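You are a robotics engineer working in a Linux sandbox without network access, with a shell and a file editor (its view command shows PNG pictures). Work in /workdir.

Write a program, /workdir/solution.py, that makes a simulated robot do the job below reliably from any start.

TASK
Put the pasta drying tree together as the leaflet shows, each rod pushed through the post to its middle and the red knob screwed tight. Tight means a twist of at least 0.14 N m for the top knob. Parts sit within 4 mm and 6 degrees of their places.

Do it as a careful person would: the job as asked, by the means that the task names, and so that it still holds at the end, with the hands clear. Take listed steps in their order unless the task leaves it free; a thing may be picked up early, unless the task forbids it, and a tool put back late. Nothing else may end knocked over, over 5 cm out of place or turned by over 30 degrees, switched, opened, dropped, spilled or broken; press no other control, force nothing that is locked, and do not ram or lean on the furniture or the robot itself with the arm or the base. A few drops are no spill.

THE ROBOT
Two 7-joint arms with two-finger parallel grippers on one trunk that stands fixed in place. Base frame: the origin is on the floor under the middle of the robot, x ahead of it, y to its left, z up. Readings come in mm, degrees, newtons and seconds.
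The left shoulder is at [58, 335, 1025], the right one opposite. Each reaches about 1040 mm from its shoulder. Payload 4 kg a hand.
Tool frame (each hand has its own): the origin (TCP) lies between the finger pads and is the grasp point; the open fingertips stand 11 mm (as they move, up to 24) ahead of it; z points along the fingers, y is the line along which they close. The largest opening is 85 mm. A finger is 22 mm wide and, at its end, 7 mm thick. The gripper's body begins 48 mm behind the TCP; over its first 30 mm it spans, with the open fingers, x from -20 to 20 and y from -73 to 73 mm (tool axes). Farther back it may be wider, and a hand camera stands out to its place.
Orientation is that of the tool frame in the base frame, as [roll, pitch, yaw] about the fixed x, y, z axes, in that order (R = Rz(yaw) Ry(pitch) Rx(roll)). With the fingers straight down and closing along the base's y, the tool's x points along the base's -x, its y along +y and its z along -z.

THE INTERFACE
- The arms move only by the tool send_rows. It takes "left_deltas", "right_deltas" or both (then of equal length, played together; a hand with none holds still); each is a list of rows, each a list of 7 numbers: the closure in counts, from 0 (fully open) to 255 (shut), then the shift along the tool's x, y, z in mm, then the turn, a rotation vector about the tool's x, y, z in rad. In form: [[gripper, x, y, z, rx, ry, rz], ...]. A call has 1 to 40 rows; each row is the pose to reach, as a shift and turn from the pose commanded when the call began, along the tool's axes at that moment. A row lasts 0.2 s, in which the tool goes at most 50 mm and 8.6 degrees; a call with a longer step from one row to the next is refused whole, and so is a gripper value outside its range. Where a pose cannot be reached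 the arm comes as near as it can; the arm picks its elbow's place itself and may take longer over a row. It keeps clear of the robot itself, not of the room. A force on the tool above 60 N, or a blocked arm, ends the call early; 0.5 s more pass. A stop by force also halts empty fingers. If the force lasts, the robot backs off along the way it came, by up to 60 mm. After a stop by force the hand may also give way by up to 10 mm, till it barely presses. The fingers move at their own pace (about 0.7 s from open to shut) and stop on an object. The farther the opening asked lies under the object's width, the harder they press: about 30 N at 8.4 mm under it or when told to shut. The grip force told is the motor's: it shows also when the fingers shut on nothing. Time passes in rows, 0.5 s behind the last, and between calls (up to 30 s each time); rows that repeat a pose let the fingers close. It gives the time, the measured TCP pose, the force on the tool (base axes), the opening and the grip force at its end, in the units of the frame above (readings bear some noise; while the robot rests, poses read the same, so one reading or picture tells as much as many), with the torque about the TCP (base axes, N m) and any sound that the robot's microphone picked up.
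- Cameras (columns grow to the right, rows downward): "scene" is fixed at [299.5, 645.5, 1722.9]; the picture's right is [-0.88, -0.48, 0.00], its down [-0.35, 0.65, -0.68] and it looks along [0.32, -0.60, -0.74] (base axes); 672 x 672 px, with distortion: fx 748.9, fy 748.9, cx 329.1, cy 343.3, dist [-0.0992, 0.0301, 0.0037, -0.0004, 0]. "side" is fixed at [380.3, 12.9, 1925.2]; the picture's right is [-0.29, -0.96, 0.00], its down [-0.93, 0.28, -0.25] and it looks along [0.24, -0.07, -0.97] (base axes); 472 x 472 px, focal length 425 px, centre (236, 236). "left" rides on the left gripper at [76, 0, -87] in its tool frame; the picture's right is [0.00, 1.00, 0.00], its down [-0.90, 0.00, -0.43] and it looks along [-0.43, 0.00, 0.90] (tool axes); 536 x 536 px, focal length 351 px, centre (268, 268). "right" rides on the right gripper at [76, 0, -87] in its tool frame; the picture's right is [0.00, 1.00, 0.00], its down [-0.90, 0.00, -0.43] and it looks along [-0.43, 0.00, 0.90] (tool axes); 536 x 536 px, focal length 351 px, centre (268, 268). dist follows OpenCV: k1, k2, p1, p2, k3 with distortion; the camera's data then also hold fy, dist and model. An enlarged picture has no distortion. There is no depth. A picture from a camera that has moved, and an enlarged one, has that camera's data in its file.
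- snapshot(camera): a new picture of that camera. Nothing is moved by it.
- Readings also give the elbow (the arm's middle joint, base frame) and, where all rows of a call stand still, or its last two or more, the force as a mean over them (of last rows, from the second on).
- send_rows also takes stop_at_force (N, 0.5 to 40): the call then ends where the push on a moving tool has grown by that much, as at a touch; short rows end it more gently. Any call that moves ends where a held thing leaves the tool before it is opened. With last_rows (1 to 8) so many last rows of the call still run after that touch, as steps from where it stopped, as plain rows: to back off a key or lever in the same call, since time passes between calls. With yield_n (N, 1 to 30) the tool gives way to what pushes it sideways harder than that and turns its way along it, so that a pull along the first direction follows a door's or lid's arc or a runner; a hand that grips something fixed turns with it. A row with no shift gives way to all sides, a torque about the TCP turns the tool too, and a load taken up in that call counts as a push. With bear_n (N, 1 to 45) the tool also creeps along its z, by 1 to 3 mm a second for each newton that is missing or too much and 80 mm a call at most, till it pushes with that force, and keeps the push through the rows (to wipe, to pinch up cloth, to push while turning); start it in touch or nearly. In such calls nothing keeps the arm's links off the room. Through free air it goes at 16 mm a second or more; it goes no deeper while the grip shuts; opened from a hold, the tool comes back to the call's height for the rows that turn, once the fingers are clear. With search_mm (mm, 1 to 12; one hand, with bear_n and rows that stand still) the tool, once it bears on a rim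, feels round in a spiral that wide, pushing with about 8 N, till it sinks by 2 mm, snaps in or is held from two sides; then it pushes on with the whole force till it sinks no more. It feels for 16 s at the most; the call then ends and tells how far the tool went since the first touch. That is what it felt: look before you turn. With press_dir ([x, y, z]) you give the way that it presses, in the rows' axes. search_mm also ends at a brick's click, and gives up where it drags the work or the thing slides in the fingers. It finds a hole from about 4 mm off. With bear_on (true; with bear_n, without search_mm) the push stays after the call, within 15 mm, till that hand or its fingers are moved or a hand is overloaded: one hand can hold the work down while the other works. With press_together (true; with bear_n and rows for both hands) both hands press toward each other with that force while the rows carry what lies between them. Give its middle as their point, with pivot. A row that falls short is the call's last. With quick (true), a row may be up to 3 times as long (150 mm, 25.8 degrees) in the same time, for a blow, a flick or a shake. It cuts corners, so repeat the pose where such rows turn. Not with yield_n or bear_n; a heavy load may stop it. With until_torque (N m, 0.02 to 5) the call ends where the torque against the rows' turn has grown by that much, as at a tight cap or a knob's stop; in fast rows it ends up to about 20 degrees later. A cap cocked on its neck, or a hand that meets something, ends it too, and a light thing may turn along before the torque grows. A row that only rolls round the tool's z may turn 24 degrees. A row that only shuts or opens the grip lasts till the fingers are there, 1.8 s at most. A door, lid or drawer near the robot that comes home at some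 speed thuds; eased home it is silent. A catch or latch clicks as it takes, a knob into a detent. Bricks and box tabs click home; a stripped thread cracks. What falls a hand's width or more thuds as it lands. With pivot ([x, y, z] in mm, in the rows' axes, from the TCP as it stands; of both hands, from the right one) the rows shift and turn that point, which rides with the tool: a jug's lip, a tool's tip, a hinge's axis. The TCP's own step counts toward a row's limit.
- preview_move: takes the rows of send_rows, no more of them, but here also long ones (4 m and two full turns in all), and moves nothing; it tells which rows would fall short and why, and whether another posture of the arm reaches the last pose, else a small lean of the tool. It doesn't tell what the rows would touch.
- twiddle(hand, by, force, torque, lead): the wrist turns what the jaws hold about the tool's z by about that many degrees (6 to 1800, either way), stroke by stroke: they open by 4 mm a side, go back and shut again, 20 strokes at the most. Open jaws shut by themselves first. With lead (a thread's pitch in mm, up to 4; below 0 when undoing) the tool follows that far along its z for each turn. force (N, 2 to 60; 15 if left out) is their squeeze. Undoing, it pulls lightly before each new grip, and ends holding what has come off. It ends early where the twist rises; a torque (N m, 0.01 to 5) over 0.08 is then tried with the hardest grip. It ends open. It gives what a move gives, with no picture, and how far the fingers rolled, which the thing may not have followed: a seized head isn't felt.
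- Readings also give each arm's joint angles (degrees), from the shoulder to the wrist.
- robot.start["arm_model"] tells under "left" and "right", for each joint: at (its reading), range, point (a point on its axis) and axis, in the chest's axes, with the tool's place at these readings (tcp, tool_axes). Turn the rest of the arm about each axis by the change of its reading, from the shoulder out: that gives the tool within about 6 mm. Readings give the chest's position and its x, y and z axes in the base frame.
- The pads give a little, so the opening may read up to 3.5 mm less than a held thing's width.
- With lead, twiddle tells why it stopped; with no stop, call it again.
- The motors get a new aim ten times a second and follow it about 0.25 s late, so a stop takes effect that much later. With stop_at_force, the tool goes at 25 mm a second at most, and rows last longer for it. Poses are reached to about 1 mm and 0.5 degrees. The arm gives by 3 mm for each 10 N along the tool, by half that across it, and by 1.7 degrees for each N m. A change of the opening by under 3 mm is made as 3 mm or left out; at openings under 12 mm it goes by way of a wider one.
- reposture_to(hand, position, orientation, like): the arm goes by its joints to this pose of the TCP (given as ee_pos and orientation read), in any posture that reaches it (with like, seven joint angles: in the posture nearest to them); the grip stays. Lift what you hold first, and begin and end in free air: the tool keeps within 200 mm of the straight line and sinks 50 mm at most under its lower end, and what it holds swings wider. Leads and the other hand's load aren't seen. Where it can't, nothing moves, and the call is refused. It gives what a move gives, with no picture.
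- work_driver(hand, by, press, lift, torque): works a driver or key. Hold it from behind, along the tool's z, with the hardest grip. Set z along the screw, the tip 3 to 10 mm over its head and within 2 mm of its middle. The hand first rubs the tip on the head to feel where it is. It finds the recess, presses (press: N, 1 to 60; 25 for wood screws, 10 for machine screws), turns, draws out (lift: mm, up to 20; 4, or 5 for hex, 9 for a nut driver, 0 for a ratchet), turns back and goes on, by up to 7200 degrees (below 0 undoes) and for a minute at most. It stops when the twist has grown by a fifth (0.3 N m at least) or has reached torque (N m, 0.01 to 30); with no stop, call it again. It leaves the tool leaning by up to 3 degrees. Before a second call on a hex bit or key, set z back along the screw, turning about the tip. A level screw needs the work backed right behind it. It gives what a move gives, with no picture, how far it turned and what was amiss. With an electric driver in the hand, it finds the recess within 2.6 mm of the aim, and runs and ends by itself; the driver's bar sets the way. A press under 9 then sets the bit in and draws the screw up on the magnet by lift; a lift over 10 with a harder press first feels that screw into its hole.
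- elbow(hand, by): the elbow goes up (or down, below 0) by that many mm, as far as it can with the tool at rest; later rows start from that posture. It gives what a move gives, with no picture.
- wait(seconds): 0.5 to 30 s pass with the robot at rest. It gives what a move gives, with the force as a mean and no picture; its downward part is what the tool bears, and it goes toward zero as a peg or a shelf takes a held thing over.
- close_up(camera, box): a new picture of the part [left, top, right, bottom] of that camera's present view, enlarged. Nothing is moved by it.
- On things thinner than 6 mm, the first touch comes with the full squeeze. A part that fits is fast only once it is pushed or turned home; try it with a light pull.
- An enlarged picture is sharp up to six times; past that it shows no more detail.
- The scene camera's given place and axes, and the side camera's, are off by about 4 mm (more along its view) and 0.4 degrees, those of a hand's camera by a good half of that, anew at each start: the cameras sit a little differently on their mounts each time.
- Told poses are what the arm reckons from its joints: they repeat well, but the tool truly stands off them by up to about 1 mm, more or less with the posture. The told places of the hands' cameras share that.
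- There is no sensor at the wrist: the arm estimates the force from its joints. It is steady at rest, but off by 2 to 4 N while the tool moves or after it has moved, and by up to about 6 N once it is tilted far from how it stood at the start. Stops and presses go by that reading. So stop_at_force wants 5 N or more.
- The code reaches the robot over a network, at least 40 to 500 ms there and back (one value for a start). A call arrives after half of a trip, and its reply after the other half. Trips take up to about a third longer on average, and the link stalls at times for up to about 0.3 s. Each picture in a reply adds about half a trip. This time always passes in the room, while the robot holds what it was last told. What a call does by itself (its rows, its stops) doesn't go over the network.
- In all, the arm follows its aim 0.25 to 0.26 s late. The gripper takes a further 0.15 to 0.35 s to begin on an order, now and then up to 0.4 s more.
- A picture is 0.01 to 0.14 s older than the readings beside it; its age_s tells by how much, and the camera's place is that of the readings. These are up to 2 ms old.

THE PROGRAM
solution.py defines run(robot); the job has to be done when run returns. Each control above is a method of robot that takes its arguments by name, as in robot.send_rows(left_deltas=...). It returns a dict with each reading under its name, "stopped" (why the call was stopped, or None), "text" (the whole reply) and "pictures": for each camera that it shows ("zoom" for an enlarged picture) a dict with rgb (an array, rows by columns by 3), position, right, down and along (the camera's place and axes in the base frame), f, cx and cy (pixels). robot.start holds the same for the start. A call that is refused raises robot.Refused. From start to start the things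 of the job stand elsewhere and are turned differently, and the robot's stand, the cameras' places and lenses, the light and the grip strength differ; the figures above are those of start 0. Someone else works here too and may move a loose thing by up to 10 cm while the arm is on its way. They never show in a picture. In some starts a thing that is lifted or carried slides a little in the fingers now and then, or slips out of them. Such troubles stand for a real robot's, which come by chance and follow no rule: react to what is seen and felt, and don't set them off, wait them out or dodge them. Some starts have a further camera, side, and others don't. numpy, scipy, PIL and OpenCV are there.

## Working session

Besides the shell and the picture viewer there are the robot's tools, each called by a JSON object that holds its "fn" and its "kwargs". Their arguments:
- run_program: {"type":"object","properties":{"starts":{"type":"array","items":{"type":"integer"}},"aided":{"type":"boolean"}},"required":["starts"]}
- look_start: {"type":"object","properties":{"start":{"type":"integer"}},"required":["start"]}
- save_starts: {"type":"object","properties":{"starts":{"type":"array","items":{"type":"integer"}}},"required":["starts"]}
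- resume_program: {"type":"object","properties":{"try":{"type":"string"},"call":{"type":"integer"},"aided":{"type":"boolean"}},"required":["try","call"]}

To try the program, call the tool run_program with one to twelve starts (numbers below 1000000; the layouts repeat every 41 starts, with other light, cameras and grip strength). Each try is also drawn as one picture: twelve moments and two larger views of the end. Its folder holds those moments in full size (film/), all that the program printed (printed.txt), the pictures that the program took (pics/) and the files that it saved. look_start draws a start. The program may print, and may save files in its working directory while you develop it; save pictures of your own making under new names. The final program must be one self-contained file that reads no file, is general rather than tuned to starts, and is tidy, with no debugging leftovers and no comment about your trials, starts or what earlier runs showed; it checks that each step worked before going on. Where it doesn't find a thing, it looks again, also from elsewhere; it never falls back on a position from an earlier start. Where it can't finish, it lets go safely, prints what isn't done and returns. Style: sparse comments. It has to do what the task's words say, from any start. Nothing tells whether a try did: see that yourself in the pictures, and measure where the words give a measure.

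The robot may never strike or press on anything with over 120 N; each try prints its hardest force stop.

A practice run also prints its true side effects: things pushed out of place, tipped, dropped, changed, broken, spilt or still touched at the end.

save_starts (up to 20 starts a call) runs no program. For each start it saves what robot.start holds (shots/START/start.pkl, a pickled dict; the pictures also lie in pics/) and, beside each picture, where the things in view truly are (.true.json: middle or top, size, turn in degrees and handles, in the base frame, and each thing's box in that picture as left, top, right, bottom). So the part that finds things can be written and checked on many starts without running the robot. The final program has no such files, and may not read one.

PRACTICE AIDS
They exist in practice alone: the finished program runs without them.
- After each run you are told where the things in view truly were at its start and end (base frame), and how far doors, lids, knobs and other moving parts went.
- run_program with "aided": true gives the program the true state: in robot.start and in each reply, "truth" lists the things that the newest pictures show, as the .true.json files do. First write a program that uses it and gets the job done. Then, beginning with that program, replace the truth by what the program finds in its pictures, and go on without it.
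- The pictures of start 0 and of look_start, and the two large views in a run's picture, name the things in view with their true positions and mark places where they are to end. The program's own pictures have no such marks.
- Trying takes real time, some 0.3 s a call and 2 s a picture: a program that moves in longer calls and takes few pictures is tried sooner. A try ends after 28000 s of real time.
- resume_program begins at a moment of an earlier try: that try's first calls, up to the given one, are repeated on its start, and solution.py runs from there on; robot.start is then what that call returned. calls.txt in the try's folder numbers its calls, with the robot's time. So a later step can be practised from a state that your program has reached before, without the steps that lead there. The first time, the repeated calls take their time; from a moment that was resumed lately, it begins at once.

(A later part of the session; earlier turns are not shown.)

```bash
cd /workdir && cat src/g_job.py
```

```text
# ---------------------------------------------------------------- the job

ENTRY = ROD_HALF + POST_HALF
CENTRED = (2.2, 2.5, 2.8, 2.8)
DIP = 0.016
TIGHT = 0.22


class Job(Scene):
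    def __init__(self, robot):
        super().__init__(robot)
        self.standing = False
        self.offsets, self.finished = [], 0

    def hole(self, i):
        return self.post.pose @ frame(HOLES[i] * UP, hole_axis(i))

    def bore(self, i, rod, way):
        """Where a rod ends that goes this way through a hole. It dips a little, so that the post's play can't jam it."""
        hole = self.hole(i)
        axis = hole[:3, 2] * np.sign(hole[:3, 2] @ rod.axis)
        return frame(hole[:3, 3] + .3 * UP, axis - DIP * np.sign(axis @ way) * UP, rod.pose[:3, 0])

    def seat(self):
        return shifted(self.foot.pose, -SOCKET_DEPTH * UP)

    def top(self):
        return apply(self.post.pose if self.standing else self.seat(), POST_LENGTH * UP)

    def straighten(self):
        """Takes the post to stand upright in the foot, with its rods in it."""
        self.post.pose = self.seat()
        for i, rod in enumerate(self.fitted):
            rod.pose = along(self.hole(i), self.offsets[i])

    def follow_post(self):
        self.foot.pose = squared_up(pose(np.r_[self.post.pose[:2, 3], self.foot.middle[2]], self.post.pose[:3, :3]),
                                    self.post.pose)

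    def knob_is_on(self):
        return bool(self.standing and self.knob and tilt(self.knob.pose) < 15
                    and np.linalg.norm(self.knob.pose[:3, 3] - self.top() - 4 * UP) < 9)

    def nearer_arm(self, place):
        return min(self.arms, key=lambda arm: np.linalg.norm(place - arm.shoulder))

    # Looking round

    def pictures(self, sights):
        views = []
        for arm, place, course, elevation, distance in sights:
            try:
                self.watch(arm, np.array([place]), course, elevation, distance, self.parts() + self.boards)
                views.append(self.look(arm, things=[self.post] + self.fitted if self.standing else []))
            except NoWay:
                continue
        return views

    def lookouts(self):
        """Rounds of views: over each board, then round the foot, then far out."""
        centre = self.foot.middle if self.foot else np.array([700, 0, TABLE + FOOT_HEIGHT])
        places = [centre + 260 * arm.side * Y for arm in self.arms]
        if len(self.boards) == 2:
            places = sorted((.85 * board.middle + .15 * centre + 20 * UP for board in self.boards), key=lambda p: -p[1])
        yield [(arm, place, course * arm.side, elevation, 490) for arm, place in zip(self.arms, places)
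               for course, elevation in ((0, 72), (-50, 57))]
        yield [(arm, centre + 60 * arm.side * Y, course * arm.side, elevation, 440) for arm in self.arms
               for course, elevation in ((-70, 50), (-20, 60))]
        yield [(arm, place + 280 * arm.side * Y + 40 * X, course * arm.side, 58, 520)
               for arm, place in zip(self.arms, places) for course in (35, -5)]

    def prepare(self):
        """Finds the foot and the boards, and sets both cameras right by the foot."""
        views = []
        for sights in self.lookouts():
            views += self.pictures(sights)
            self.foot = find_foot(views)
            if self.foot:
                break
        else:
            raise Trouble("the foot isn't to be seen")
        self.boards = find_boards(views, self.foot)
        behind = max([self.foot.middle[0] + 200] + [board.corners()[:, 0].max() + 20 for board in self.boards])
        leaflet = block(pose(self.foot.middle * Y), (behind, -330, 0), (behind + 300, 330, TABLE + 290))
        self.unseen = self.unseen[:1] + [leaflet]
        for arm in self.arms:
            views = []
            for course, elevation, distance, roll in ((-65, 48, 320, 0), (-25, 68, 320, -80), (-15, 55, 270, 0)):
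                self.watch(arm, self.foot.corners()[1::2], course * arm.side, elevation, distance, [self.foot],
                           roll=roll * arm.side)
                views.append(self.look(arm, self.foot.corners(), []))
            calibrate(views, self.foot)
        self.survey()
        self.unseen = [leaflet]

    def survey(self, rounds=1):
        """Finds anew where everything is, from more and more sides while something is missing."""
        views = []
        for n, sights in enumerate(self.lookouts(), 1):
            views += self.pictures(sights)
            if n >= rounds and len(views) > 1 and self.identify(views):
                return

    def identify(self, views):
        if not shown_twice(refit(views, self.foot, 6, 3), .55):
            foot = find_foot(views)
            if not foot:
                return False
            self.foot.pose = squared_up(foot.pose, self.foot.pose)
        boards = find_boards(views, self.foot)
        self.boards = boards if len(boards) >= len(self.boards) else self.boards
        if self.standing:
            self.straighten()
            if self.finished < 8:
                self.notice_rod()
        elif not self.notice_post(views):
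            self.post = find_post(views)
        wanted = 8 - len(self.fitted)
        heights = [TABLE + 29] + [TABLE + 100] * (len(views) > 4 and self.standing)
        self.loose = find_rods(views, self.fitted, heights)[:wanted] if wanted else []
        for part in self.loose + [self.post] * bool(self.post and not self.standing):
            part.settle()
        self.locate_knob(views)
        return self.post and self.knob and len(self.loose) == wanted

    def notice_post(self, views):
        """Whether the post stands in the foot, and which way round."""
        fits = []
        for quarter in (0, 90):
            post = Post(nudged(self.seat(), (0, 0, 0, 0, 0, quarter)))
            for view in views:
                view.screens = [(thing, box) for thing, box in view.screens if thing is not self.post]
            sweep(views, post, post.pose, (0, 4, 1), (1, 4, 1), (2, 6, 1))
            shares = polish(views, (post, post.pose, (1.5, 1.5, 2, .5, .5, 1)), slack=1)[0]
            if np.sort(shares)[-min(len(views), 2)] > .55 and abs(post.pose[2, 3] - self.seat()[2, 3]) < 3.5:
                fits.append((shares.sum(), post))
        if fits:
            self.post, self.standing = max(fits, key=lambda fit: fit[0])[1], True
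            self.follow_post()
            self.straighten()
        return self.standing

    def notice_rod(self):
        """Looks from the side whether a rod was left in the next hole."""
        i = self.finished
        if len(self.fitted) == i:
            self.fitted.append(Rod(self.hole(i)))
            self.offsets.append(0.0)
        try:
            self.review_rods([i], int(ENTRY))
        except Missing:
            del self.fitted[i], self.offsets[i]

    def locate_knob(self, views):
        spots = [place for place in red_spots(views)
                 if place[2] < TABLE + 75 or np.linalg.norm((place - self.foot.middle)[:2]) < 150]
        if self.knob_is_on() or self.knob and any(np.linalg.norm(place - self.knob.middle) < 9 for place in spots):
            return
        self.knob, tried = None, []
        for place in spots:
            if len(tried) < 3 and not self.knob and all(np.linalg.norm(place - old) > 25 for old in tried):
                tried.append(place)
                self.knob = self.examine_knob(place)
        if not self.knob and self.finished == 8:
            arm = self.nearer_arm(self.top())
            self.watch(arm, self.around_top(), -70 * arm.side, 14, 300, [self.post] + self.fitted)
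            with suppress(Missing):
                self.knob_gap(arm)

    def examine_knob(self, place):
        points = Knob(pose(place - Knob.centre * UP)).corners()
        near, views = self.nearer_arm(place), []
        for arm, swing in ((near, 45), (near, -45), (near, 0), (self.other(near), 0)):
            try:
                self.watch(arm, points, bearing(place - arm.shoulder) + swing, 38, 270, self.boards)
            except NoWay:
                continue
            views.append(self.look(arm, points))
            knob = orient_knob(views, place) if len(views) > 2 else None
            if knob:
                knob.settle()
                return knob
        return None

    # Handling

    def plan_for(self, kind, spots, leads, extra=()):
        """A plan for a part of this kind. One that can't be taken as it lies is first laid out anew."""
        for _ in range(4):
            parts = [part for part in [self.post, self.knob] + self.loose if isinstance(part, kind)]
            if not parts:
                raise Trouble(f'no {kind.name} is to be seen')
            plan = self.choose(parts, spots, leads, extra=extra)
            if plan:
                return plan
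            if not any(self.lay_out(part, spots, leads, extra) for part in parts):
                break
        raise Trouble(f"the {kind.name} can't be taken the right way")

    def rests(self, part):
        """Frames in which a part can rest in a free place on a board."""
        things = [box for board in self.boards for box in board.blocks()[1:]]
        things += [box for thing in self.parts() if thing is not part for box in thing.blocks()]
        knob = isinstance(part, Knob)
        places = []
        for board, x, y in itertools.product(self.boards, (-110, -50, 0, 110) if knob else (0,), (-95, -80, 0, 80)):
            place, way = apply(board.pose, (x, y, 0)), board.pose[:3, 0] * np.sign(board.pose[0, 0])
            room = clearance([frame(place + part.width / 2 * UP - part.centre * way, way)],
                             skin(part.blocks(pose())), things)[0]
            if room > 12:
                places.append((min(room, 40) + min(np.linalg.norm(place - self.foot.middle), 200) - place[0] / 3,
                               place, way))
        places = sorted(places, key=lambda place: -place[0])[:2]
        if knob:
            yield from (pose(place) for _, place, _ in places)
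        for (_, place, way), swing in itertools.product(places, (180, 150, -150, 120, -120, 0, 30, -30) if knob else (0,)):
            axis = turn(UP, swing) @ way
            yield frame(place + part.width / 2 * UP - part.centre * axis, axis)

    def lay_out(self, part, spots, leads, extra):
        for rest in self.rests(part):
            plan = self.choose([part], [rest], [40 * UP])
            if plan and self.choose([type(part)(rest)], spots, leads, extra=extra):
                self.bring(plan)
                self.set_down(plan.arm, plan.place)
                self.knob = None if part is self.knob else self.knob
                self.survey()
                return True
        return False

    def attend(self, plan, points, elevation, distance, skip):
        """Has the other hand's camera watch from the side."""
        helper, across = self.other(plan.arm), plan.place[:3, 1]
        course = bearing(across * np.sign(across @ (points.mean(0) - helper.shoulder)))
        self.watch(helper, points, course, elevation, distance, skip, placed(plan.place, plan.arm.hand()))

    def gauge(self, arm, base, points):
        """Measures the held part and what it goes into together, through both cameras."""
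        part = arm.held
        if base is self.post:
            self.straighten()
        views = [self.look(self.other(arm), points), self.look(arm, points)]
        shares = fit_held(views, base, part, arm.pose)
        if shares.min() < .55:
            raise Trouble(f"the {(base, part)[shares.argmin()].name} isn't where it should be")
        arm.grip = inv(arm.pose) @ part.pose
        if base is self.post:
            self.follow_post()

    def unmoved(self, arm, points):
        """Whether the post and the rod in the hand still show where they are taken to be."""
        view = self.look(self.other(arm), points)
        return all(polish([view], (part, pose(part.middle), (1, 1, 1, .5, .5, .5)))[0, 0] > .55
                   for part in (self.post, arm.held))

    def inspect(self, arm, points):
        """A picture of the standing tree, with the post fitted to it."""
        self.straighten()
        view = self.look(arm, points)
        facing = frame(self.post.pose[:3, 3], UP, view.eye - self.post.middle)
        if track([view], self.post, facing, (1.5, 1.5, .5, .3, .3, 1), (1, 12, .7))[0] < .4:
            raise Trouble("the post isn't where it should be")
        self.follow_post()
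        return view

    # The steps

    def ready_knob(self):
        """Sees to it that the knob can still be taken, right way up, once the rods stand over it."""
        tree = [block(self.seat(), -reach + low * UP, reach + high * UP) for reach, low, high in (
            (POST_HALF * (X + Y), 0, POST_LENGTH), (ROD_HALF * X + ROD_RADIUS * Y, HOLES[0] - 5, HOLES[-1] + 5),
            (ROD_HALF * Y + ROD_RADIUS * X, HOLES[0] - 5, HOLES[-1] + 5))]
        if not self.knob_is_on():
            self.plan_for(Knob, [pose(self.top() + 7 * UP)], [35 * UP], tree)

    def stand_post(self):
        if self.standing:
            return
        plan = self.plan_for(Post, [self.seat()], [(SOCKET_DEPTH + 35) * UP])
        arm, post = plan.arm, plan.part
        self.bring(plan)
        points = np.vstack([self.foot.corners()[1::2], apply(post.pose, [0 * UP, 90 * UP])])
        self.attend(plan, points, 32, 320, [self.foot, post])
        for attempt in range(5):
            self.gauge(arm, self.foot, points)
            seat = squared_up(self.seat(), post.pose)
            above = arm.carrying(shifted(seat, (SOCKET_DEPTH + 4) * UP))
            arm.go(above, step=10)
            if attempt:
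                arm.feel(arm.carrying(shifted(seat, -3 * UP)), 8, 2)
                if post.pose[2, 3] < seat[2, 3] + 3:
                    break
                arm.go(above, step=10)
        else:
            raise Trouble("the post doesn't go into the foot")
        self.release(arm)
        if not self.notice_post([self.look(self.other(arm), post.corners(), [self.foot])]):
            raise Trouble("the post doesn't stand in the foot")

    def thread_rod(self, i):
        self.straighten()
        ways = Rod(self.hole(i)).frames()
        plan = self.plan_for(Rod, ways, [-(ENTRY + 30) * way[:3, 2] for way in ways])
        arm, rod = plan.arm, plan.part
        self.bring(plan)
        near_hole = apply(self.post.pose, np.clip(HOLES[i] + np.array([-50, 0, 50]), 30, POST_LENGTH)[:, None] * UP)
        self.attend(plan, np.vstack([near_hole, apply(rod.pose, [s * ROD_HALF * UP for s in (-1, -.9, .5, 1)]),
                                     apply(plan.place @ plan.grip, [s * ROD_HALF * UP for s in (-1, 1)])]),
                    22, 380, [self.post, rod])
        for _ in range(7):
            self.gauge(arm, self.post, np.vstack([near_hole, apply(rod.pose, [-175 * UP, 175 * UP])]))
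            bore = self.bore(i, rod, rod.axis)
            lead, mouth, inside = (arm.carrying(along(bore, depth - ENTRY)) for depth in (-30, -5, 14))
            if (np.array(apart(arm.goal, lead)) > (7, 3)).any():
                arm.go(lead, step=10)
                continue
            if not (arm.feel(mouth, 7, 5) or arm.feel(inside, 6, 2)) and self.unmoved(
                    arm, np.vstack([near_hole, rod.corners()])):
                break
            arm.go(lead, step=10)
        else:
            raise Trouble(f"rod {i + 1} doesn't go into the post")
        self.loose.remove(rod)
        self.fitted.append(rod)
        self.offsets.append(0.0)
        arm.source = None
        pads = apply(inv(arm.grip), 12 * UP)[2]
        arm.feel(shifted(inside, (ENTRY - 14 - max(pads + 36, 0)) * bore[:3, 2]), 7, 5)
        self.offsets[i] = self.offset(i)
        self.release(arm)
        self.measure_rods(self.other(arm), [i])

    def offset(self, i):
        hole = self.hole(i)
        return (self.fitted[i].middle - hole[:3, 3]) @ hole[:3, 2]

    def span(self, indices):
        return np.vstack([apply(self.hole(i), (self.offsets[i] + np.array([[-165], [165]])) * UP) for i in indices])

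    def measure_rods(self, arm, indices, reach=30):
        view = self.inspect(arm, self.span(indices))
        for i in indices:
            rod, hole = self.fitted[i], self.hole(i)
            rod.pose = along(hole, self.offsets[i])
            sweep([view], rod, hole, (0, 1.5, .5), (4, 2.5, .25))
            slide([view], rod, reach, .4)
            if polish([view], (rod, hole, (.5, .2, 2, .4, .5, 0)))[0, 0] < .55:
                raise Missing(f"rod {i + 1} isn't to be seen in the post")
            self.offsets[i] = self.offset(i)

    def review_rods(self, indices, reach=30):
        """Measures parallel rods from the side."""
        across = np.cross(self.hole(indices[0])[:3, 2], UP)
        course = bearing(across * np.sign(across[0]))
        arm = self.arms[int(course > 0)]
        self.watch(arm, self.span(indices), course, 20, 370, [self.post] + self.fitted)
        self.measure_rods(arm, indices, reach)

    def shift_rod(self, i):
        """Slides a fitted rod toward its middle."""
        self.straighten()
        rod, plans = self.fitted[i], []
        shift = self.hole(i)[:3, 3] - rod.middle
        for way, hold, arm in itertools.product(rod.frames(), Rod.pushes, self.arms):
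            plans += [Plan(cost, arm, rod, hold, grip, tool, shifted(tool, shift), shift) for cost, grip, tool, _
                      in self.usable(arm, hold, Rod, [way], self.obstacles(rod), [shift], range(-90, 91, 15))]
        if not plans:
            raise Trouble(f"rod {i + 1} can't be reached")
        plan = min(plans, key=lambda plan: plan.cost - plan.hold.height / 10)
        arm = plan.arm
        arm.opening = rod.opening
        self.travel(arm, along(plan.pick, -STANDOFF), plan.pick, plan.place)
        self.close_on(arm, rod, plan.pick)
        arm.source = None
        bore = self.bore(i, rod, shift)
        arm.go(arm.carrying(along(bore, -shift @ bore[:3, 2])))
        arm.feel(arm.carrying(bore), 7, 3)
        self.offsets[i] = self.offset(i)
        self.release(arm)

    def fit_rod(self, i):
        if len(self.fitted) == i:
            self.thread_rod(i)
        for _ in range(6):
            if abs(self.offsets[i]) < CENTRED[-1]:
                self.finished = i + 1
                return
            self.shift_rod(i)
            self.review_rods([i])
        raise Trouble(f"rod {i + 1} can't be brought to its middle")

    def check_rods(self):
        for allowed in CENTRED:
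            for first in (0, 1):
                self.review_rods(range(first, 8, 2))
            astray = np.flatnonzero(np.abs(self.offsets) > allowed)
            if not len(astray):
                return
            for i in astray:
                self.shift_rod(i)
        raise Trouble("the rods don't all stay at their middles")

    def around_top(self):
        return self.top() + list(itertools.product((-22, 22), (-22, 22), (-35, 70)))

    def place_knob(self):
        self.straighten()
        plan = self.plan_for(Knob, [pose(self.top() + 7 * UP)], [35 * UP])
        arm, knob = plan.arm, plan.part
        self.bring(plan)
        self.attend(plan, self.around_top(), 14, 270, [self.post, knob] + self.fitted)
        for attempt in range(5):
            self.gauge(arm, self.post, self.around_top())
            seat = frame(self.top(), self.post.axis, knob.pose[:3, 0])
            above = arm.carrying(along(seat, STUD + 4))
            arm.go(above, step=10)
            if attempt:
                arm.feel(arm.carrying(along(seat, 5)), 5, 1)
                if knob.pose[2, 3] < seat[2, 3] + STUD - 2.5:
                    break
                arm.go(above, step=10)
        else:
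            raise Trouble("the knob doesn't go onto the stud")
        self.release(arm)
        self.knob_gap(self.other(arm))

    def knob_gap(self, arm):
        """How far the knob stands over the post."""
        view = self.inspect(arm, self.around_top())
        self.knob.pose = frame(self.top() + 4 * UP, self.post.axis)
        sweep([view], self.knob, self.knob.pose, (2, 10, .5))
        if polish([view], (self.knob, self.knob.pose, (.4, .4, 3, 2, 2, 0)))[0, 0] < .5 or not self.knob_is_on():
            self.knob = None
            raise Missing("the knob isn't on the stud")
        return (self.knob.pose[:3, 3] - self.top()) @ self.post.axis

    def widest_stroke(self):
        """The arm that can turn the knob farthest in one go, and the courses between which it can."""
        hand, blocks, strokes = skin(hand_blocks(Knob.opening)), self.obstacles(self.knob), []
        courses = np.arange(120, -121, -10)
        for arm, hold in itertools.product(self.arms, Knob.holds[:2]):
            tools = [pose(self.top()) @ gripping(hold, course) for course in courses]
            comfort = np.array([arm.comfort(T) for T in tools]) * (clearance(tools, hand, blocks) > 3)
            for a, b in itertools.combinations(range(len(courses)), 2):
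                if b - a < 11 and comfort[a:b + 1].min() > 5:
                    ease = min(comfort[a:b + 1].min(), 25) - abs(courses[[a, b]].mean() + 25 * arm.side) / 5
                    strokes.append((courses[a] - courses[b] + ease + hold.pitch, arm, hold, courses[a], courses[b]))
        if not strokes:
            raise Trouble("the knob can't be turned")
        return max(strokes, key=lambda stroke: stroke[0])[1:]

    def foot_turned(self, arm):
        """Whether the foot has gone round with the knob."""
        before = self.foot.pose
        view = self.look(arm, self.foot.corners())
        seen = track([view], self.foot, before, (1, 1, .3, 0, 0, 1), (5, 14, .5), slack=1)[0] > .6
        if not seen or twist_between(before, self.foot.pose)[5] > -3:
            self.foot.pose = before
            return False
        self.straighten()
        return True

    def screw_knob(self):
        """Runs the knob down in strokes, then turns on in short steps till the twist stays up."""
        arm, hold, first, last = self.widest_stroke()
        helper, courses = self.other(arm), np.linspace(first, last, 10)

        def tool(course):
            return pose(self.top() + gap * UP) @ gripping(hold, course)

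        def turn_to(course, step, **options):
            now = first + wrap(bearing(arm.goal[:3, 2]) - first)
            stops = [tool(c) for c in np.linspace(now, course, int(abs(course - now) / step) + 2)[1:]]
            return arm.play(between(arm.goal, stops, 20, 8.4), **options)

        def twists():
            for course in courses[1:]:
                if turn_to(course, 4):
                    raise Trouble('the hand was stopped while it turned the knob')
                yield arm.read('ft_torque')[2]
        gap = 4
        swept = [box for course in courses[::3] for box in placed(tool(course), hand_blocks(Knob.opening))]
        self.watch(helper, self.around_top(), last - 50 if arm.side < 0 else first + 50, 14, 300,
                   [self.post, self.knob] + self.fitted, swept)
        gap = self.knob_gap(helper)
        arm.opening = Knob.opening
        self.travel(arm, along(tool(first), -STANDOFF), *map(tool, courses))
        arm.go(along(tool(first), -35))
        arm.exit = along(arm.goal, 35 - STANDOFF)
        if arm.feel(tool(first), 8):
            raise Trouble('the hand met something on its way to the knob')
        idle, advance = np.mean(list(twists())), THREAD * (first - last) / 360
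        for n in range(int(2 * gap / advance) + 6):
            turn_to(first, 8)
            arm.exit = along(arm.goal, -STANDOFF)
            arm.jaws(0)
            if not arm.grips(self.knob):
                raise Trouble("the knob isn't between the fingers")
            nearly_home = gap < advance + .4
            if nearly_home:
                felt = list(itertools.takewhile(lambda _: not self.foot_turned(helper), twists()))
                resisted = len(felt) < len(courses) - 1 or np.mean(felt) > idle + TIGHT
            else:
                resisted = turn_to(last, 7, until_torque=.45)
            arm.jaws(Knob.opening - 4)
            arm.exit = along(arm.goal, -STANDOFF)
            gap = self.knob_gap(helper) if resisted or n % 4 == 0 or gap < 1.5 else gap - advance
            if nearly_home and resisted and gap < .6:
                return self.leave(arm)
        raise Trouble("the knob doesn't come tight")

    def fit_knob(self):
        if not self.knob_is_on():
            self.place_knob()
        self.screw_knob()

    def clear_hands(self):
        for arm in self.arms:
            self.travel(arm, arm.rest)

    def let_go(self):
        """Puts down what a hand still holds and takes the hands out of the work."""
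        for arm in self.arms:
            part = arm.held
            if part and not arm.grips(part):
                arm.held = None
                self.knob = None if part is self.knob else self.knob
                self.loose = [rod for rod in self.loose if rod is not part]
            if arm.held and arm.source is not None:
                self.leave(arm)
                self.travel(arm, shifted(arm.source @ inv(arm.grip), 40 * UP))
                self.set_down(arm, arm.source @ inv(arm.grip))
            elif arm.held:
                self.release(arm)
            elif arm.opening == 0:
                arm.jaws((part or Knob).opening)
            self.leave(arm)


def run(robot):
    job = Job(robot)
    steps = [('find the parts', job.prepare), ('get the knob ready', job.ready_knob), ('stand the post', job.stand_post)]
    steps += [(f'fit rod {i + 1}', partial(job.fit_rod, i)) for i in range(8)]
    steps += [('screw the knob on', job.fit_knob), ('check the rods', job.check_rods), ('clear the hands', job.clear_hands)]
    for n, (name, step) in enumerate(steps):
        for attempt in range(7):
            try:
                if attempt:
                    job.let_go()
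                if attempt and n:
                    job.survey(1 + attempt // 3)
                step()
                break
            except (Trouble, robot.Refused) as trouble:
                print(f'{name}: {trouble}')
        else:
            try:
                job.let_go()
                job.clear_hands()
            except (Trouble, robot.Refused) as trouble:
                print(trouble)
            print('Not done:', ', '.join(name for name, _ in steps[n:]))
            return
    print('The tree is put together.')
```

```bash
cd /workdir && cat src/d_vis.py src/e_find.py
```

```text
# ---------------------------------------------------------------- fitting outlines to pictures

class View:
    """A picture of a hand's camera, with the things that may hide others in it."""

    def __init__(self, picture, arm, things):
        self.rgb = np.asarray(picture['rgb'], np.float32)
        self.size = self.rgb.shape[0]
        self.lens = np.array([[picture['f'], 0, picture['cx'] - .5], [0, picture['f'], picture['cy'] - .5], [0, 0, 1]])
        self.arm, self.tool = arm, arm.pose
        self.seat = inv(self.tool) @ pose(picture['position'], np.column_stack(
            [picture['right'], picture['down'], picture['along']]))
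        self.screens = [(thing, box) for thing in things for box in thing.blocks()]
        self.slopes = {}

    @property
    def camera(self):
        return self.tool @ self.arm.mount @ self.seat

    @property
    def eye(self):
        return self.camera[:3, 3]

    def project(self, points, camera=None):
        p = apply(inv(self.camera if camera is None else camera), points) @ self.lens.T
        return p[..., :2] / np.maximum(p[..., 2:], 1)

    def scale(self, points):
        return self.lens[0, 0] / np.maximum(apply(inv(self.camera), points)[..., 2], 20)

    def ray(self, pixel):
        return unit(self.camera[:3, :3] @ inv(self.lens) @ np.r_[pixel, 1])

    def sees(self, part, points):
        uv = self.project(points)
        return ((uv > 3) & (uv < self.size - 4)).all(1) & unhidden(
            self.eye, points, [box for thing, box in self.screens if thing is not part])

    def normals(self, T, edges):
        way = self.project(apply(T, edges[:, :3] + edges[:, 3:])) - self.project(apply(T, edges[:, :3]))
        return unit(way + 1e-9)[:, ::-1] * [1, -1]

    def edges(self, part, T):
        """The points of a part's outline that are in sight, and the outline's normals in the picture."""
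        edges = part.outline(apply(inv(T), self.eye))
        edges = edges[self.sees(part, apply(T, edges[:, :3]))]
        return edges[:, :3], self.normals(T, edges)

    def flat(self, T, half, step):
        """The picture laid out on the x-y plane of T."""
        n = 2 * int(half / step) + 1
        grid = np.array([[step, 0, -step * (n // 2)], [0, step, -step * (n // 2)], [0, 0, 0], [0, 0, 1]])
        return cv2.warpPerspective(self.rgb, self.lens @ (inv(self.camera) @ T @ grid)[:3], (n, n),
                                   flags=cv2.INTER_LINEAR | cv2.WARP_INVERSE_MAP)

    def contrast(self, uv, normals, blur):
        """The size of the colour step across a line through each pixel."""
        blur = max(1.0, round(blur * 2) / 2)
        if blur not in self.slopes:
            soft = cv2.GaussianBlur(self.rgb, (0, 0), blur) * (blur * 1.45 / 8)
            self.slopes[blur] = cv2.Sobel(soft, -1, 1, 0), cv2.Sobel(soft, -1, 0, 1)
        uv, normals = uv.astype(np.float32), normals.astype(np.float32)
        gx, gy = (cv2.remap(g, uv, None, cv2.INTER_LINEAR) for g in self.slopes[blur])
        return np.linalg.norm(gx * normals[..., :1] + gy * normals[..., 1:], axis=-1)


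def sweep(views, part, axes, *ranges, blur=1.0):
    """Tries every mix of (twist index, reach, step) about the axes, and leaves the part where it fits best."""
    twists = np.zeros((1, 6))
    for index, reach, step in ranges:
        values = np.arange(-int(reach / step), int(reach / step) + 1) * step
        twists = (twists[:, None] + values[:, None] * np.eye(6)[index]).reshape(-1, 6)
    turns = Rotation.from_rotvec(np.radians(twists[:, 3:])).as_matrix()
    local = inv(axes) @ part.pose
    score = -1e-4 * np.abs(twists).sum(1)
    for view in views:
        points, normals = view.edges(part, part.pose)
        if len(points):
            soft = blur * np.median(view.scale(apply(part.pose, points)))
            for some in np.array_split(np.arange(len(twists)), len(twists) // 2000 + 1):
                moved = apply(local, points) @ turns[some].transpose(0, 2, 1) + twists[some, None, :3]
                step = view.contrast(view.project(moved, inv(axes) @ view.camera), normals, soft)
                score[some] += (step / (step + 25)).sum(1)
    part.pose = nudged(axes, twists[score.argmax()]) @ local


def rodlike(core, *sides):
    """From 0 to 1, how much a colour stands out from those beside it as pale wood does."""
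    def shades(colour):
        red, green, blue = np.moveaxis(colour, -1, 0)
        return np.log(red + green + 40), 2 * (red - blue) / (red + 30)
    (light, warmth), (lights, warmths) = shades(core), shades(np.array(sides))
    ridge = np.maximum(light - lights.max(0), warmth - 1.7 * warmths.max(0))
    return np.clip(ridge / .2, 0, 1) * (core[..., 0] > core[..., 2] + 6)


def slide(views, rod, reach, bias):
    """Moves a rod along itself to where the pictures show two ends and no break between them."""
    half, shifts = int(ROD_HALF), np.arange(-reach, reach + 1)
    run, span = np.arange(-reach - half - 8, reach + half + 9), np.abs(np.arange(-half - 8, half + 9)) - half
    line, score = rod.middle + run[:, None] * rod.axis, -bias * np.minimum(np.abs(shifts) / 8, 1)
    ends = np.clip(1 - np.abs(span + .5) / 3, 0, 1) / 3 - (span < -6) / 6
    for view in views:
        across = np.arange(-10, 11)[:, None, None] * unit(np.cross(view.eye - rod.middle, rod.axis))
        strip = cv2.remap(view.rgb, view.project(line + across).astype(np.float32), None, cv2.INTER_LINEAR)
        seen = np.convolve(view.sees(rod, line), np.ones(7), 'same') == 7
        soft = np.log(cv2.GaussianBlur(strip, (0, 0), 1)[7:14] + 20)
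        change = np.roll(soft, 2, 1) - np.roll(soft, -2, 1)
        change = np.linalg.norm(change - .75 * change.mean(2, keepdims=True), axis=2).mean(0)
        breaks = np.maximum(1.5 * change / (change + .06) - .5, 0) * seen
        wood = (rodlike(strip[8:13].mean(0), strip[:3].mean(0), strip[-3:].mean(0)) - .3) * seen
        score += np.convolve(breaks, ends, 'valid') + .015 * np.convolve(wood, span < 0, 'valid')
    rod.pose = along(rod.pose, shifts[score.argmax()])


def match(view, part, T, reach):
    """Pairs outline points with the nearest clear edges. Returns the pairs and how many points were in sight."""
    points, normals = view.edges(part, T)
    if not len(points):
        return (points, normals, normals, np.zeros(0)), 0
    uv, scale = view.project(apply(T, points)), view.scale(apply(T, points))
    ticks = np.linspace(-1, 1, 41)
    span = (reach * scale + 1.5)[:, None]
    step = view.contrast(uv[:, None] + (span * ticks)[..., None] * normals[:, None], normals[:, None],
                         .3 * np.median(scale))
    step = cv2.GaussianBlur(step, (5, 1), 1)
    peaks = (step[:, 1:-1] >= step[:, :-2]) & (step[:, 1:-1] > step[:, 2:]) & (step[:, 1:-1] > 5)
    k = (peaks * step[:, 1:-1] * (1 - .7 * ticks[1:-1] ** 2)).argmax(1) + 1
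    a, b, c = (step[np.arange(len(k)), k + d] for d in (-1, 0, 1))
    offset = ticks[k] + .025 * (c - a) / np.maximum(2 * b - a - c, 1e-6)
    ok = peaks.any(1)
    found = uv + span * offset[:, None] * normals
    return (points[ok], normals[ok], found[ok], scale[ok]), len(points)


def misses(view, pairs, T, camera=None):
    points, normals, found, scale = pairs
    return ((view.project(apply(T, points), camera) - found) * normals).sum(1) / scale


def share(view, part, T):
    """How much of a part's outline lies on edges in a picture."""
    pairs, total = match(view, part, T, 1.2)
    return (np.abs(misses(view, pairs, T)) < .5 + .4 / pairs[3]).sum() / max(total, 30)


def solve(residuals, x, noise):
    """Robust least squares; each unknown is counted in units of how far it may be off."""
    r = residuals(x)
    J = np.column_stack([(residuals(x + .01 * e) - r) / .01 for e in np.eye(len(x))])
    step = np.zeros(len(x))
    for _ in range(12):
        weight = .25 / (noise ** 2 + (r + J @ step) ** 2)
        step = -np.linalg.solve(J.T * weight @ J + np.eye(len(x)), J.T * weight @ r + x)
    return x + step


def polish(views, *fits, slack=0.0, reaches=(2.5, 1.5, 1.0)):
    """Fits each (part, axes, spread in mm and degrees) to the edges; a camera may stand off its told place by
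    the slack. Returns the shares that fit, by part and view."""
    spread = np.concatenate([fit[2] for fit in fits] + [[slack] * 3] * len(views))
    basis = np.diag(spread)[np.flatnonzero(spread)]
    starts = [inv(axes) @ part.pose for part, axes, _ in fits]

    def poses(x):
        return [nudged(fit[1], twist) @ start
                for fit, start, twist in zip(fits, starts, (x @ basis)[:6 * len(fits)].reshape(-1, 6))]

    def sights(x):
        return [(view, fit[0], shifted(T, shift)) for fit, T in zip(fits, poses(x))
                for view, shift in zip(views, (x @ basis)[6 * len(fits):].reshape(-1, 3))]

    def residuals(x):
        return np.concatenate([misses(view, pairs, T) for (view, _, T), pairs in zip(sights(x), found)])
    x = np.zeros(len(basis))
    for reach in reaches:
        found = [match(*sight, reach)[0] for sight in sights(x)]
        x = solve(residuals, x, reach / 3)
    for fit, T in zip(fits, poses(x)):
        fit[0].pose = T
    return np.reshape([share(*sight) for sight in sights(x)], (len(fits), -1))


def track(views, part, axes, spread, *ranges, slack=0.0):
    """Fits a part where it is taken to be, unless a search finds a clearly better place. Returns its shares."""
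    told, fits = part.pose, []
    for search in ((), ranges):
        part.pose = told
        sweep(views, part, axes, *search, blur=1.3)
        if isinstance(part, Rod):
            slide(views, part, 40, .8)
        shares = polish(views, (part, axes, spread), slack=slack)[0]
        fits.append((shares[0] + shares[1:].sum() / 2 - .08 * bool(search), shares, part.pose))
    _, shares, part.pose = max(fits, key=lambda fit: fit[0])
    return shares


def fit_held(views, base, part, tool):
    """Fits a part in the jaws together with what it goes into. Returns their shares in the first view."""
    pads = apply(inv(part.pose), along(tool, 12)[:3, 3])[2]
    jaws = frame(apply(part.pose, pads * UP), part.axis, np.cross(tool[:3, 1], part.axis))
    track(views, base, base.pose, base.play, (0, 9, 1), (1, 9, 1), (5, 3, 1), slack=1)
    track(views, part, jaws, part.give, *part.slips, slack=1)
    return polish(views, (base, base.pose, base.play), (part, jaws, part.give), slack=1)[:, 0]


def refit(views, part, reach, swing):
    """Follows a resting part that may have shifted or turned a little. Returns the share that fits in each view."""
    sweep(views, part, pose(part.middle), (0, reach, 1.5), (1, reach, 1.5), (5, swing, .75), blur=1.5)
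    return polish(views, (part, pose(part.middle), (3, 3, 0, 0, 0, min(swing, 2))), slack=1)[0]


def calibrate(views, foot):
    """Finds how a hand's camera truly sits, and where the foot is, from that camera's views of it."""
    arm = views[0].arm
    spread = np.r_[2.5, 2.5, 2.5, .3, .3, .3, 5, 5, .7, 2, [.35] * 3 * len(views)]

    def unpack(x):
        x = x * spread
        T = nudged(foot.pose, np.r_[x[6:9], 0, 0, x[9]])
        return nudged(CAMERA, x[:6]) @ inv(CAMERA), T, [shifted(T, slack) for slack in x[10:].reshape(-1, 3)]

    def residuals(x):
        mount, _, places = unpack(x)
        return np.concatenate([misses(view, pairs, T, view.tool @ mount @ view.seat)
                               for view, pairs, T in zip(views, found, places)])
    x, seen = np.zeros(len(spread)), []
    for view in views:
        guess = Foot(foot.pose)
        sweep([view], guess, guess.pose, (0, 14, 1), (1, 14, 1), (2, 6, 2))
        polish([view], (guess, guess.pose, (5, 5, 3, .5, .5, 2)))
        seen.append(guess.pose)
    for noise in (1.0, .4, .3):
        found = [match(view, foot, T, 1.2)[0] for view, T in zip(views, seen)]
        x = solve(residuals, x, noise)
        arm.mount, place, seen = unpack(x)
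    if min(share(view, foot, T) for view, T in zip(views, seen)) < .55:
        arm.mount = np.eye(4)
        raise Trouble(f"the {arm.name} camera's views of the foot don't agree")
    foot.pose = pose(np.r_[place[:2, 3], foot.pose[2, 3]], place[:3, :3])
# ---------------------------------------------------------------- finding the parts

def mean_over(image, length, width):
    return cv2.blur(image, (2 * int(length / 4) + 1, 2 * int(width / 4) + 1))


def slid(image, dx, dy):
    return np.roll(image, (-int(round(dy / 2)), -int(round(dx / 2))), (0, 1))


def scan(view, height, angles, respond, count, gap, fan=25):
    """The best places and courses for a pattern in a level plane, at 2 mm a pixel."""
    sight = view.ray(np.array([.5, .3]) * view.size)
    centre = view.eye + sight * (height - view.eye[2]) / sight[2]
    hits = []
    for angle in angles:
        T = pose(centre, turn(UP, angle))
        score = respond(view.flat(T, 490, 2.0))[85:-85, 85:-85].copy()
        for _ in range(count):
            v, u = np.unravel_index(score.argmax(), score.shape)
            hits.append((score[v, u], T @ pose(np.r_[2.0 * (np.array([u, v]) - len(score) // 2), 0])))
            score[max(v - gap[1] // 2, 0):v + gap[1] // 2 + 1, max(u - gap[0] // 2, 0):u + gap[0] // 2 + 1] = -9
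    best = []
    for score, T in sorted(hits, key=lambda hit: -hit[0]):
        if score > 0 and len(best) < count and not any(
                (np.abs(t[:2]) < gap).all() and abs(wrap(t[5], 180)) <= fan
                for t in (twist_between(B, T) for _, B in best)):
            best.append((score, T))
    return best


def foot_response(image):
    white = np.log(image.min(2) + 20)
    inside, outside = mean_over(white, 130, 18), mean_over(white, 110, 8)
    inner, outer = mean_over(white, 18, 130), mean_over(white, 8, 110)
    rims = [slid(inside, 0, s * 66) for s in (-1, 1)] + [slid(inner, s * 66, 0) for s in (-1, 1)]
    beyond = [slid(outside, 0, s * 90) for s in (-1, 1)] + [slid(outer, s * 90, 0) for s in (-1, 1)]
    darkest = np.min(rims, 0)
    return np.tanh(darkest - np.array(beyond)).mean(0) + .5 * np.tanh(darkest - mean_over(white, 24, 24))


def hole_response(image):
    core = mean_over(np.log(image[..., 0] + 20), 5, 5)
    around = np.min([slid(core, 10 * x, 10 * y) for x, y in ((1, 0), (-1, 0), (0, 1), (0, -1))], 0)
    wood = mean_over((image[..., 0] - image[..., 2]) / (image[..., 0] + 20), 200, 20)
    dark = cv2.dilate(np.minimum(around - core, .5), np.ones((3, 3)))
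    row = [slid(dark, x, 0) for x in (-60, -20, 20, 60)]
    return (np.sum(row, 0) - np.max(row, 0)) / 3 * (wood > .08)


def rod_response(image):
    core = mean_over(image, 9, 5)
    ridge = rodlike(core, slid(core, 0, 9), slid(core, 0, -9))
    beyond = mean_over(ridge, 20, 1)
    return mean_over(ridge, 276, 1) - .1 * (slid(beyond, 156, 0) + slid(beyond, -156, 0))


def board_response(image):
    wood = np.clip((image[..., 0] - image[..., 2]) / (image[..., 0] + 20) / .25, 0, 1)
    a, b = BOARD_HALF
    long, short = mean_over(wood, 1.8 * a, 10), mean_over(wood, 10, 1.8 * b)
    steps = [slid(long, 0, s * (b - 8)) - slid(long, 0, s * (b + 12)) for s in (-1, 1)]
    steps += [slid(short, s * (a - 8), 0) - slid(short, s * (a + 12), 0) for s in (-1, 1)]
    return np.mean(steps, 0) * mean_over(wood, 1.8 * a, 1.8 * b)


def shown_twice(shares, least=.5):
    return np.sort(shares)[-2] > least


def find_foot(views):
    fits = []
    for view in views:
        for _, T in scan(view, TABLE + FOOT_HEIGHT, range(0, 90, 10), foot_response, 2, (60, 60), 90):
            foot = Foot(T)
            sweep([view], foot, T, (0, 12, 2), (1, 12, 2), (5, 24, 1.5), blur=2)
            if share(view, foot, foot.pose) > .25:
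                sweep(views, foot, foot.pose, (0, 8, 2), (1, 8, 2), blur=2)
                shares = polish(views, (foot, foot.pose, (5, 5, 0, 0, 0, 3)), slack=3)[0]
                if shown_twice(shares):
                    fits.append((shares.sum(), foot))
    return max(fits, key=lambda fit: fit[0], default=(0, None))[1]


def find_boards(views, foot):
    hits = [hit for view in views
            for hit in scan(view, TABLE + BOARD_HEIGHT, range(0, 180, 4), board_response, 2, (150, 150), 90)]
    boards = []
    for score, T in sorted(hits, key=lambda hit: -hit[0]):
        if score > .4 and len(boards) < 2 and all(apart(T, board.pose)[0] > 220 for board in boards):
            cradle_side = np.sign(T[:3, 1] @ (T[:3, 3] - foot.middle))
            boards.append(Board(frame(T[:3, 3], UP, cradle_side * T[:3, 0])))
            refit(views, boards[-1], 15, 3)
    return boards


def lying_fits(views, kind, T):
    """Fits for a rod or the post that was guessed from the first view: level on each surface, then at any slant."""
    eye = views[0].eye
    for level in kind.levels[::-1]:
        bar = kind(T)
        bar.pose = shifted(T, (bar.middle - eye) * (TABLE + level + kind.width / 2 - T[2, 3]) / (T[2, 3] - eye[2]))
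        sweep(views[:1], bar, frame(bar.middle, bar.axis), (1, 5, 1), (2, 12, 1), (3, 2, .25))
        yield bar, refit(views, bar, 3, 1)
    bar = kind(T)

    def axes():
        return frame(bar.middle, bar.axis, eye - bar.middle)
    sweep(views[:1], bar, axes(), (1, 6, 1), (3, 3, .3))
    sweep(views, bar, axes(), (0, 42, 2), (4, 20, .8), blur=1.5)
    sweep(views, bar, axes(), (2, 30, .7))
    shares = polish(views, (bar, axes(), (3, 3, 3, 1.5, 1.5, 4 * (kind is Post))), slack=.5)[0]
    if bar.corners()[:, 2].min() > TABLE - 8:
        yield bar, shares


def ridge(view, rod):
    """How much a rod's place in a picture looks like a rod."""
    across = np.cross(view.eye - rod.middle, rod.axis)
    image = view.flat(frame(rod.middle, np.cross(rod.axis, across), rod.axis), 170, 2.0)
    return rod_response(image)[84:87, 85].max()


def same_line(view, rod, other):
    normal = unit(np.cross(other.axis, other.middle - view.eye))
    ends = apply(rod.pose, [-100 * UP, 100 * UP])
    return np.abs((ends - view.eye) @ normal).max() < 9 and np.linalg.norm(rod.middle - other.middle) < 150


def find_rods(views, fitted, heights):
    """Rods other than the fitted ones, the clearest first."""
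    fits = []
    for height, k in itertools.product(heights, range(len(views))):
        order = views[k:] + views[:k]
        for score, T in scan(order[0], height, range(0, 180, 2), rod_response, 12, (140, 8)):
            guess = Rod(frame(T[:3, 3], T[:3, 0]))
            known = fitted + [rod for clear, rod, _ in fits if clear > .93]
            if score < .45 or any(same_line(order[0], guess, rod) for rod in known):
                continue
            for rank, (rod, shares) in enumerate(lying_fits(order, Rod, guess.pose)):
                ridges = np.array([ridge(view, rod) for view in order]) * (shares > .35)
                best = np.argsort(ridges)[-2:]
                if ridges[best].min() > .62:
                    fits.append((ridges[best].mean() - .01 * rank ** 2, rod, [order[i] for i in best]))
                if ridges[best].min() > .95 and shares[best].min() > .5:
                    break
    rods = []
    for clear, rod, best in sorted(fits, key=lambda fit: -fit[0]):
        if clear > .62 and not any(same_line(view, rod, known) for known in fitted + rods for view in best):
            rods.append(rod)
    return rods


def find_post(views):
    fits = []
    for k in range(len(views)):
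        order = views[k:] + views[:k]
        for score, T in scan(order[0], TABLE + BOARD_HEIGHT + Post.width, range(0, 180, 3), hole_response, 2, (60, 12)):
            for way, odd in itertools.product((1, -1), (0, 1)) if score > .12 else ():
                lying = frame(T[:3, 3] - POST_HALF * UP, way * T[:3, 0])
                guess = nudged(lying, (0, 0, -np.mean(HOLES[odd::2]), 0, 0, 90 - 90 * odd))
                fits += [(np.sort(shares)[-3:].sum(), post) for post, shares in lying_fits(order, Post, guess)
                         if shown_twice(shares)]
        if k and fits:
            break
    return max(fits, key=lambda fit: fit[0], default=(0, None))[1]


def red_mask(view):
    red, rest = view.rgb[..., 0], view.rgb[..., 1:]
    mask = (red > 1.55 * rest.max(2) + 8) & (rest[..., 0] < 1.25 * rest[..., 1] + 12)
    return cv2.morphologyEx(mask.astype(np.uint8), cv2.MORPH_CLOSE, np.ones((3, 3)))


def red_spots(views):
    """Places where two or more views show a red patch of the knob's size, the surest first."""
    blobs = []
    for view in views:
        _, _, stats, middles = cv2.connectedComponentsWithStats(red_mask(view))
        blobs.append([(middle, area) for middle, area in zip(middles[1:], stats[1:, cv2.CC_STAT_AREA]) if area > 40])

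    def likeness(view, found, place):
        uv, radius = view.project(place), KNOB_RADIUS * view.scale(place)
        return max([1 - abs(np.log(area / np.pi / radius ** 2)) for middle, area in found
                    if np.linalg.norm(uv - middle) < .5 * radius] + [0])
    spots = []
    for (a, ours), (b, theirs) in itertools.combinations(zip(views, blobs), 2):
        for (p, _), (q, _) in itertools.product(ours, theirs):
            u, v = a.ray(p), b.ray(q)
            s, t = np.linalg.lstsq(np.column_stack([u, -v]), b.eye - a.eye, rcond=None)[0]
            place = (a.eye + s * u + b.eye + t * v) / 2
            if TABLE + 5 < place[2] < TABLE + 320:
                likes = [likeness(view, found, place) for view, found in zip(views, blobs)]
                if shown_twice(likes, .1):
                    spots.append((sum(likes), place))
    return [place for _, place in sorted(spots, key=lambda spot: -spot[0])]


def centred(patch):
    rows, columns = np.nonzero(patch)
    return np.roll(patch, (60 - int(rows.mean() + .5), 60 - int(columns.mean() + .5)), (0, 1)) if len(rows) else patch


def orient_knob(views, place):
    """The knob at about a place, turned as close views show it."""
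    axes = np.array([np.sqrt(1 - z * z) * heading(137.5 * i) + z * UP for i, z in enumerate(np.linspace(-1, 1, 300))])
    guesses = [Knob(along(frame(place, axis), -Knob.centre)) for axis in axes]
    overlap = np.zeros(len(guesses))
    for view in views:
        zoom, uv = 1.5 / view.scale(place), view.project(place)
        patch = cv2.warpAffine(red_mask(view), np.column_stack([zoom * np.eye(2), 60 - zoom * uv]), (120, 120))
        patch = centred(cv2.drawContours(patch, cv2.findContours(patch, cv2.RETR_EXTERNAL, cv2.CHAIN_APPROX_NONE)[0],
                                         -1, 1, cv2.FILLED))
        for i, guess in enumerate(guesses):
            drawn = np.zeros_like(patch)
            for rims in Knob.rims:
                points = (view.project(apply(guess.pose, rims[::2])) - uv) * zoom + 60
                cv2.fillConvexPoly(drawn, cv2.convexHull(np.int32(16 * points)), 1, shift=4)
            drawn = centred(drawn)
            overlap[i] += (drawn & patch).sum() / (drawn | patch).sum()
    tries = [guesses[0], guesses[-1]]
    for _ in range(5):
        tries.append(Knob(guesses[overlap.argmax()].pose))
        overlap[axes @ tries[-1].axis > .85] = 0
    fits = []
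    for knob in tries:
        sweep(views, knob, pose(place), (0, 9, 1.5), (1, 9, 1.5), (2, 9, 1.5), blur=1.2)
        shares = polish(views, (knob, along(knob.pose, knob.centre), (4, 4, 4, 12, 12, 0)), slack=1,
                        reaches=(3, 2.5, 1.5, 1))[0]
        if shown_twice(shares, .55):
            fits.append((shares.sum(), knob))
    return max(fits, key=lambda fit: fit[0], default=(0, None))[1]
```

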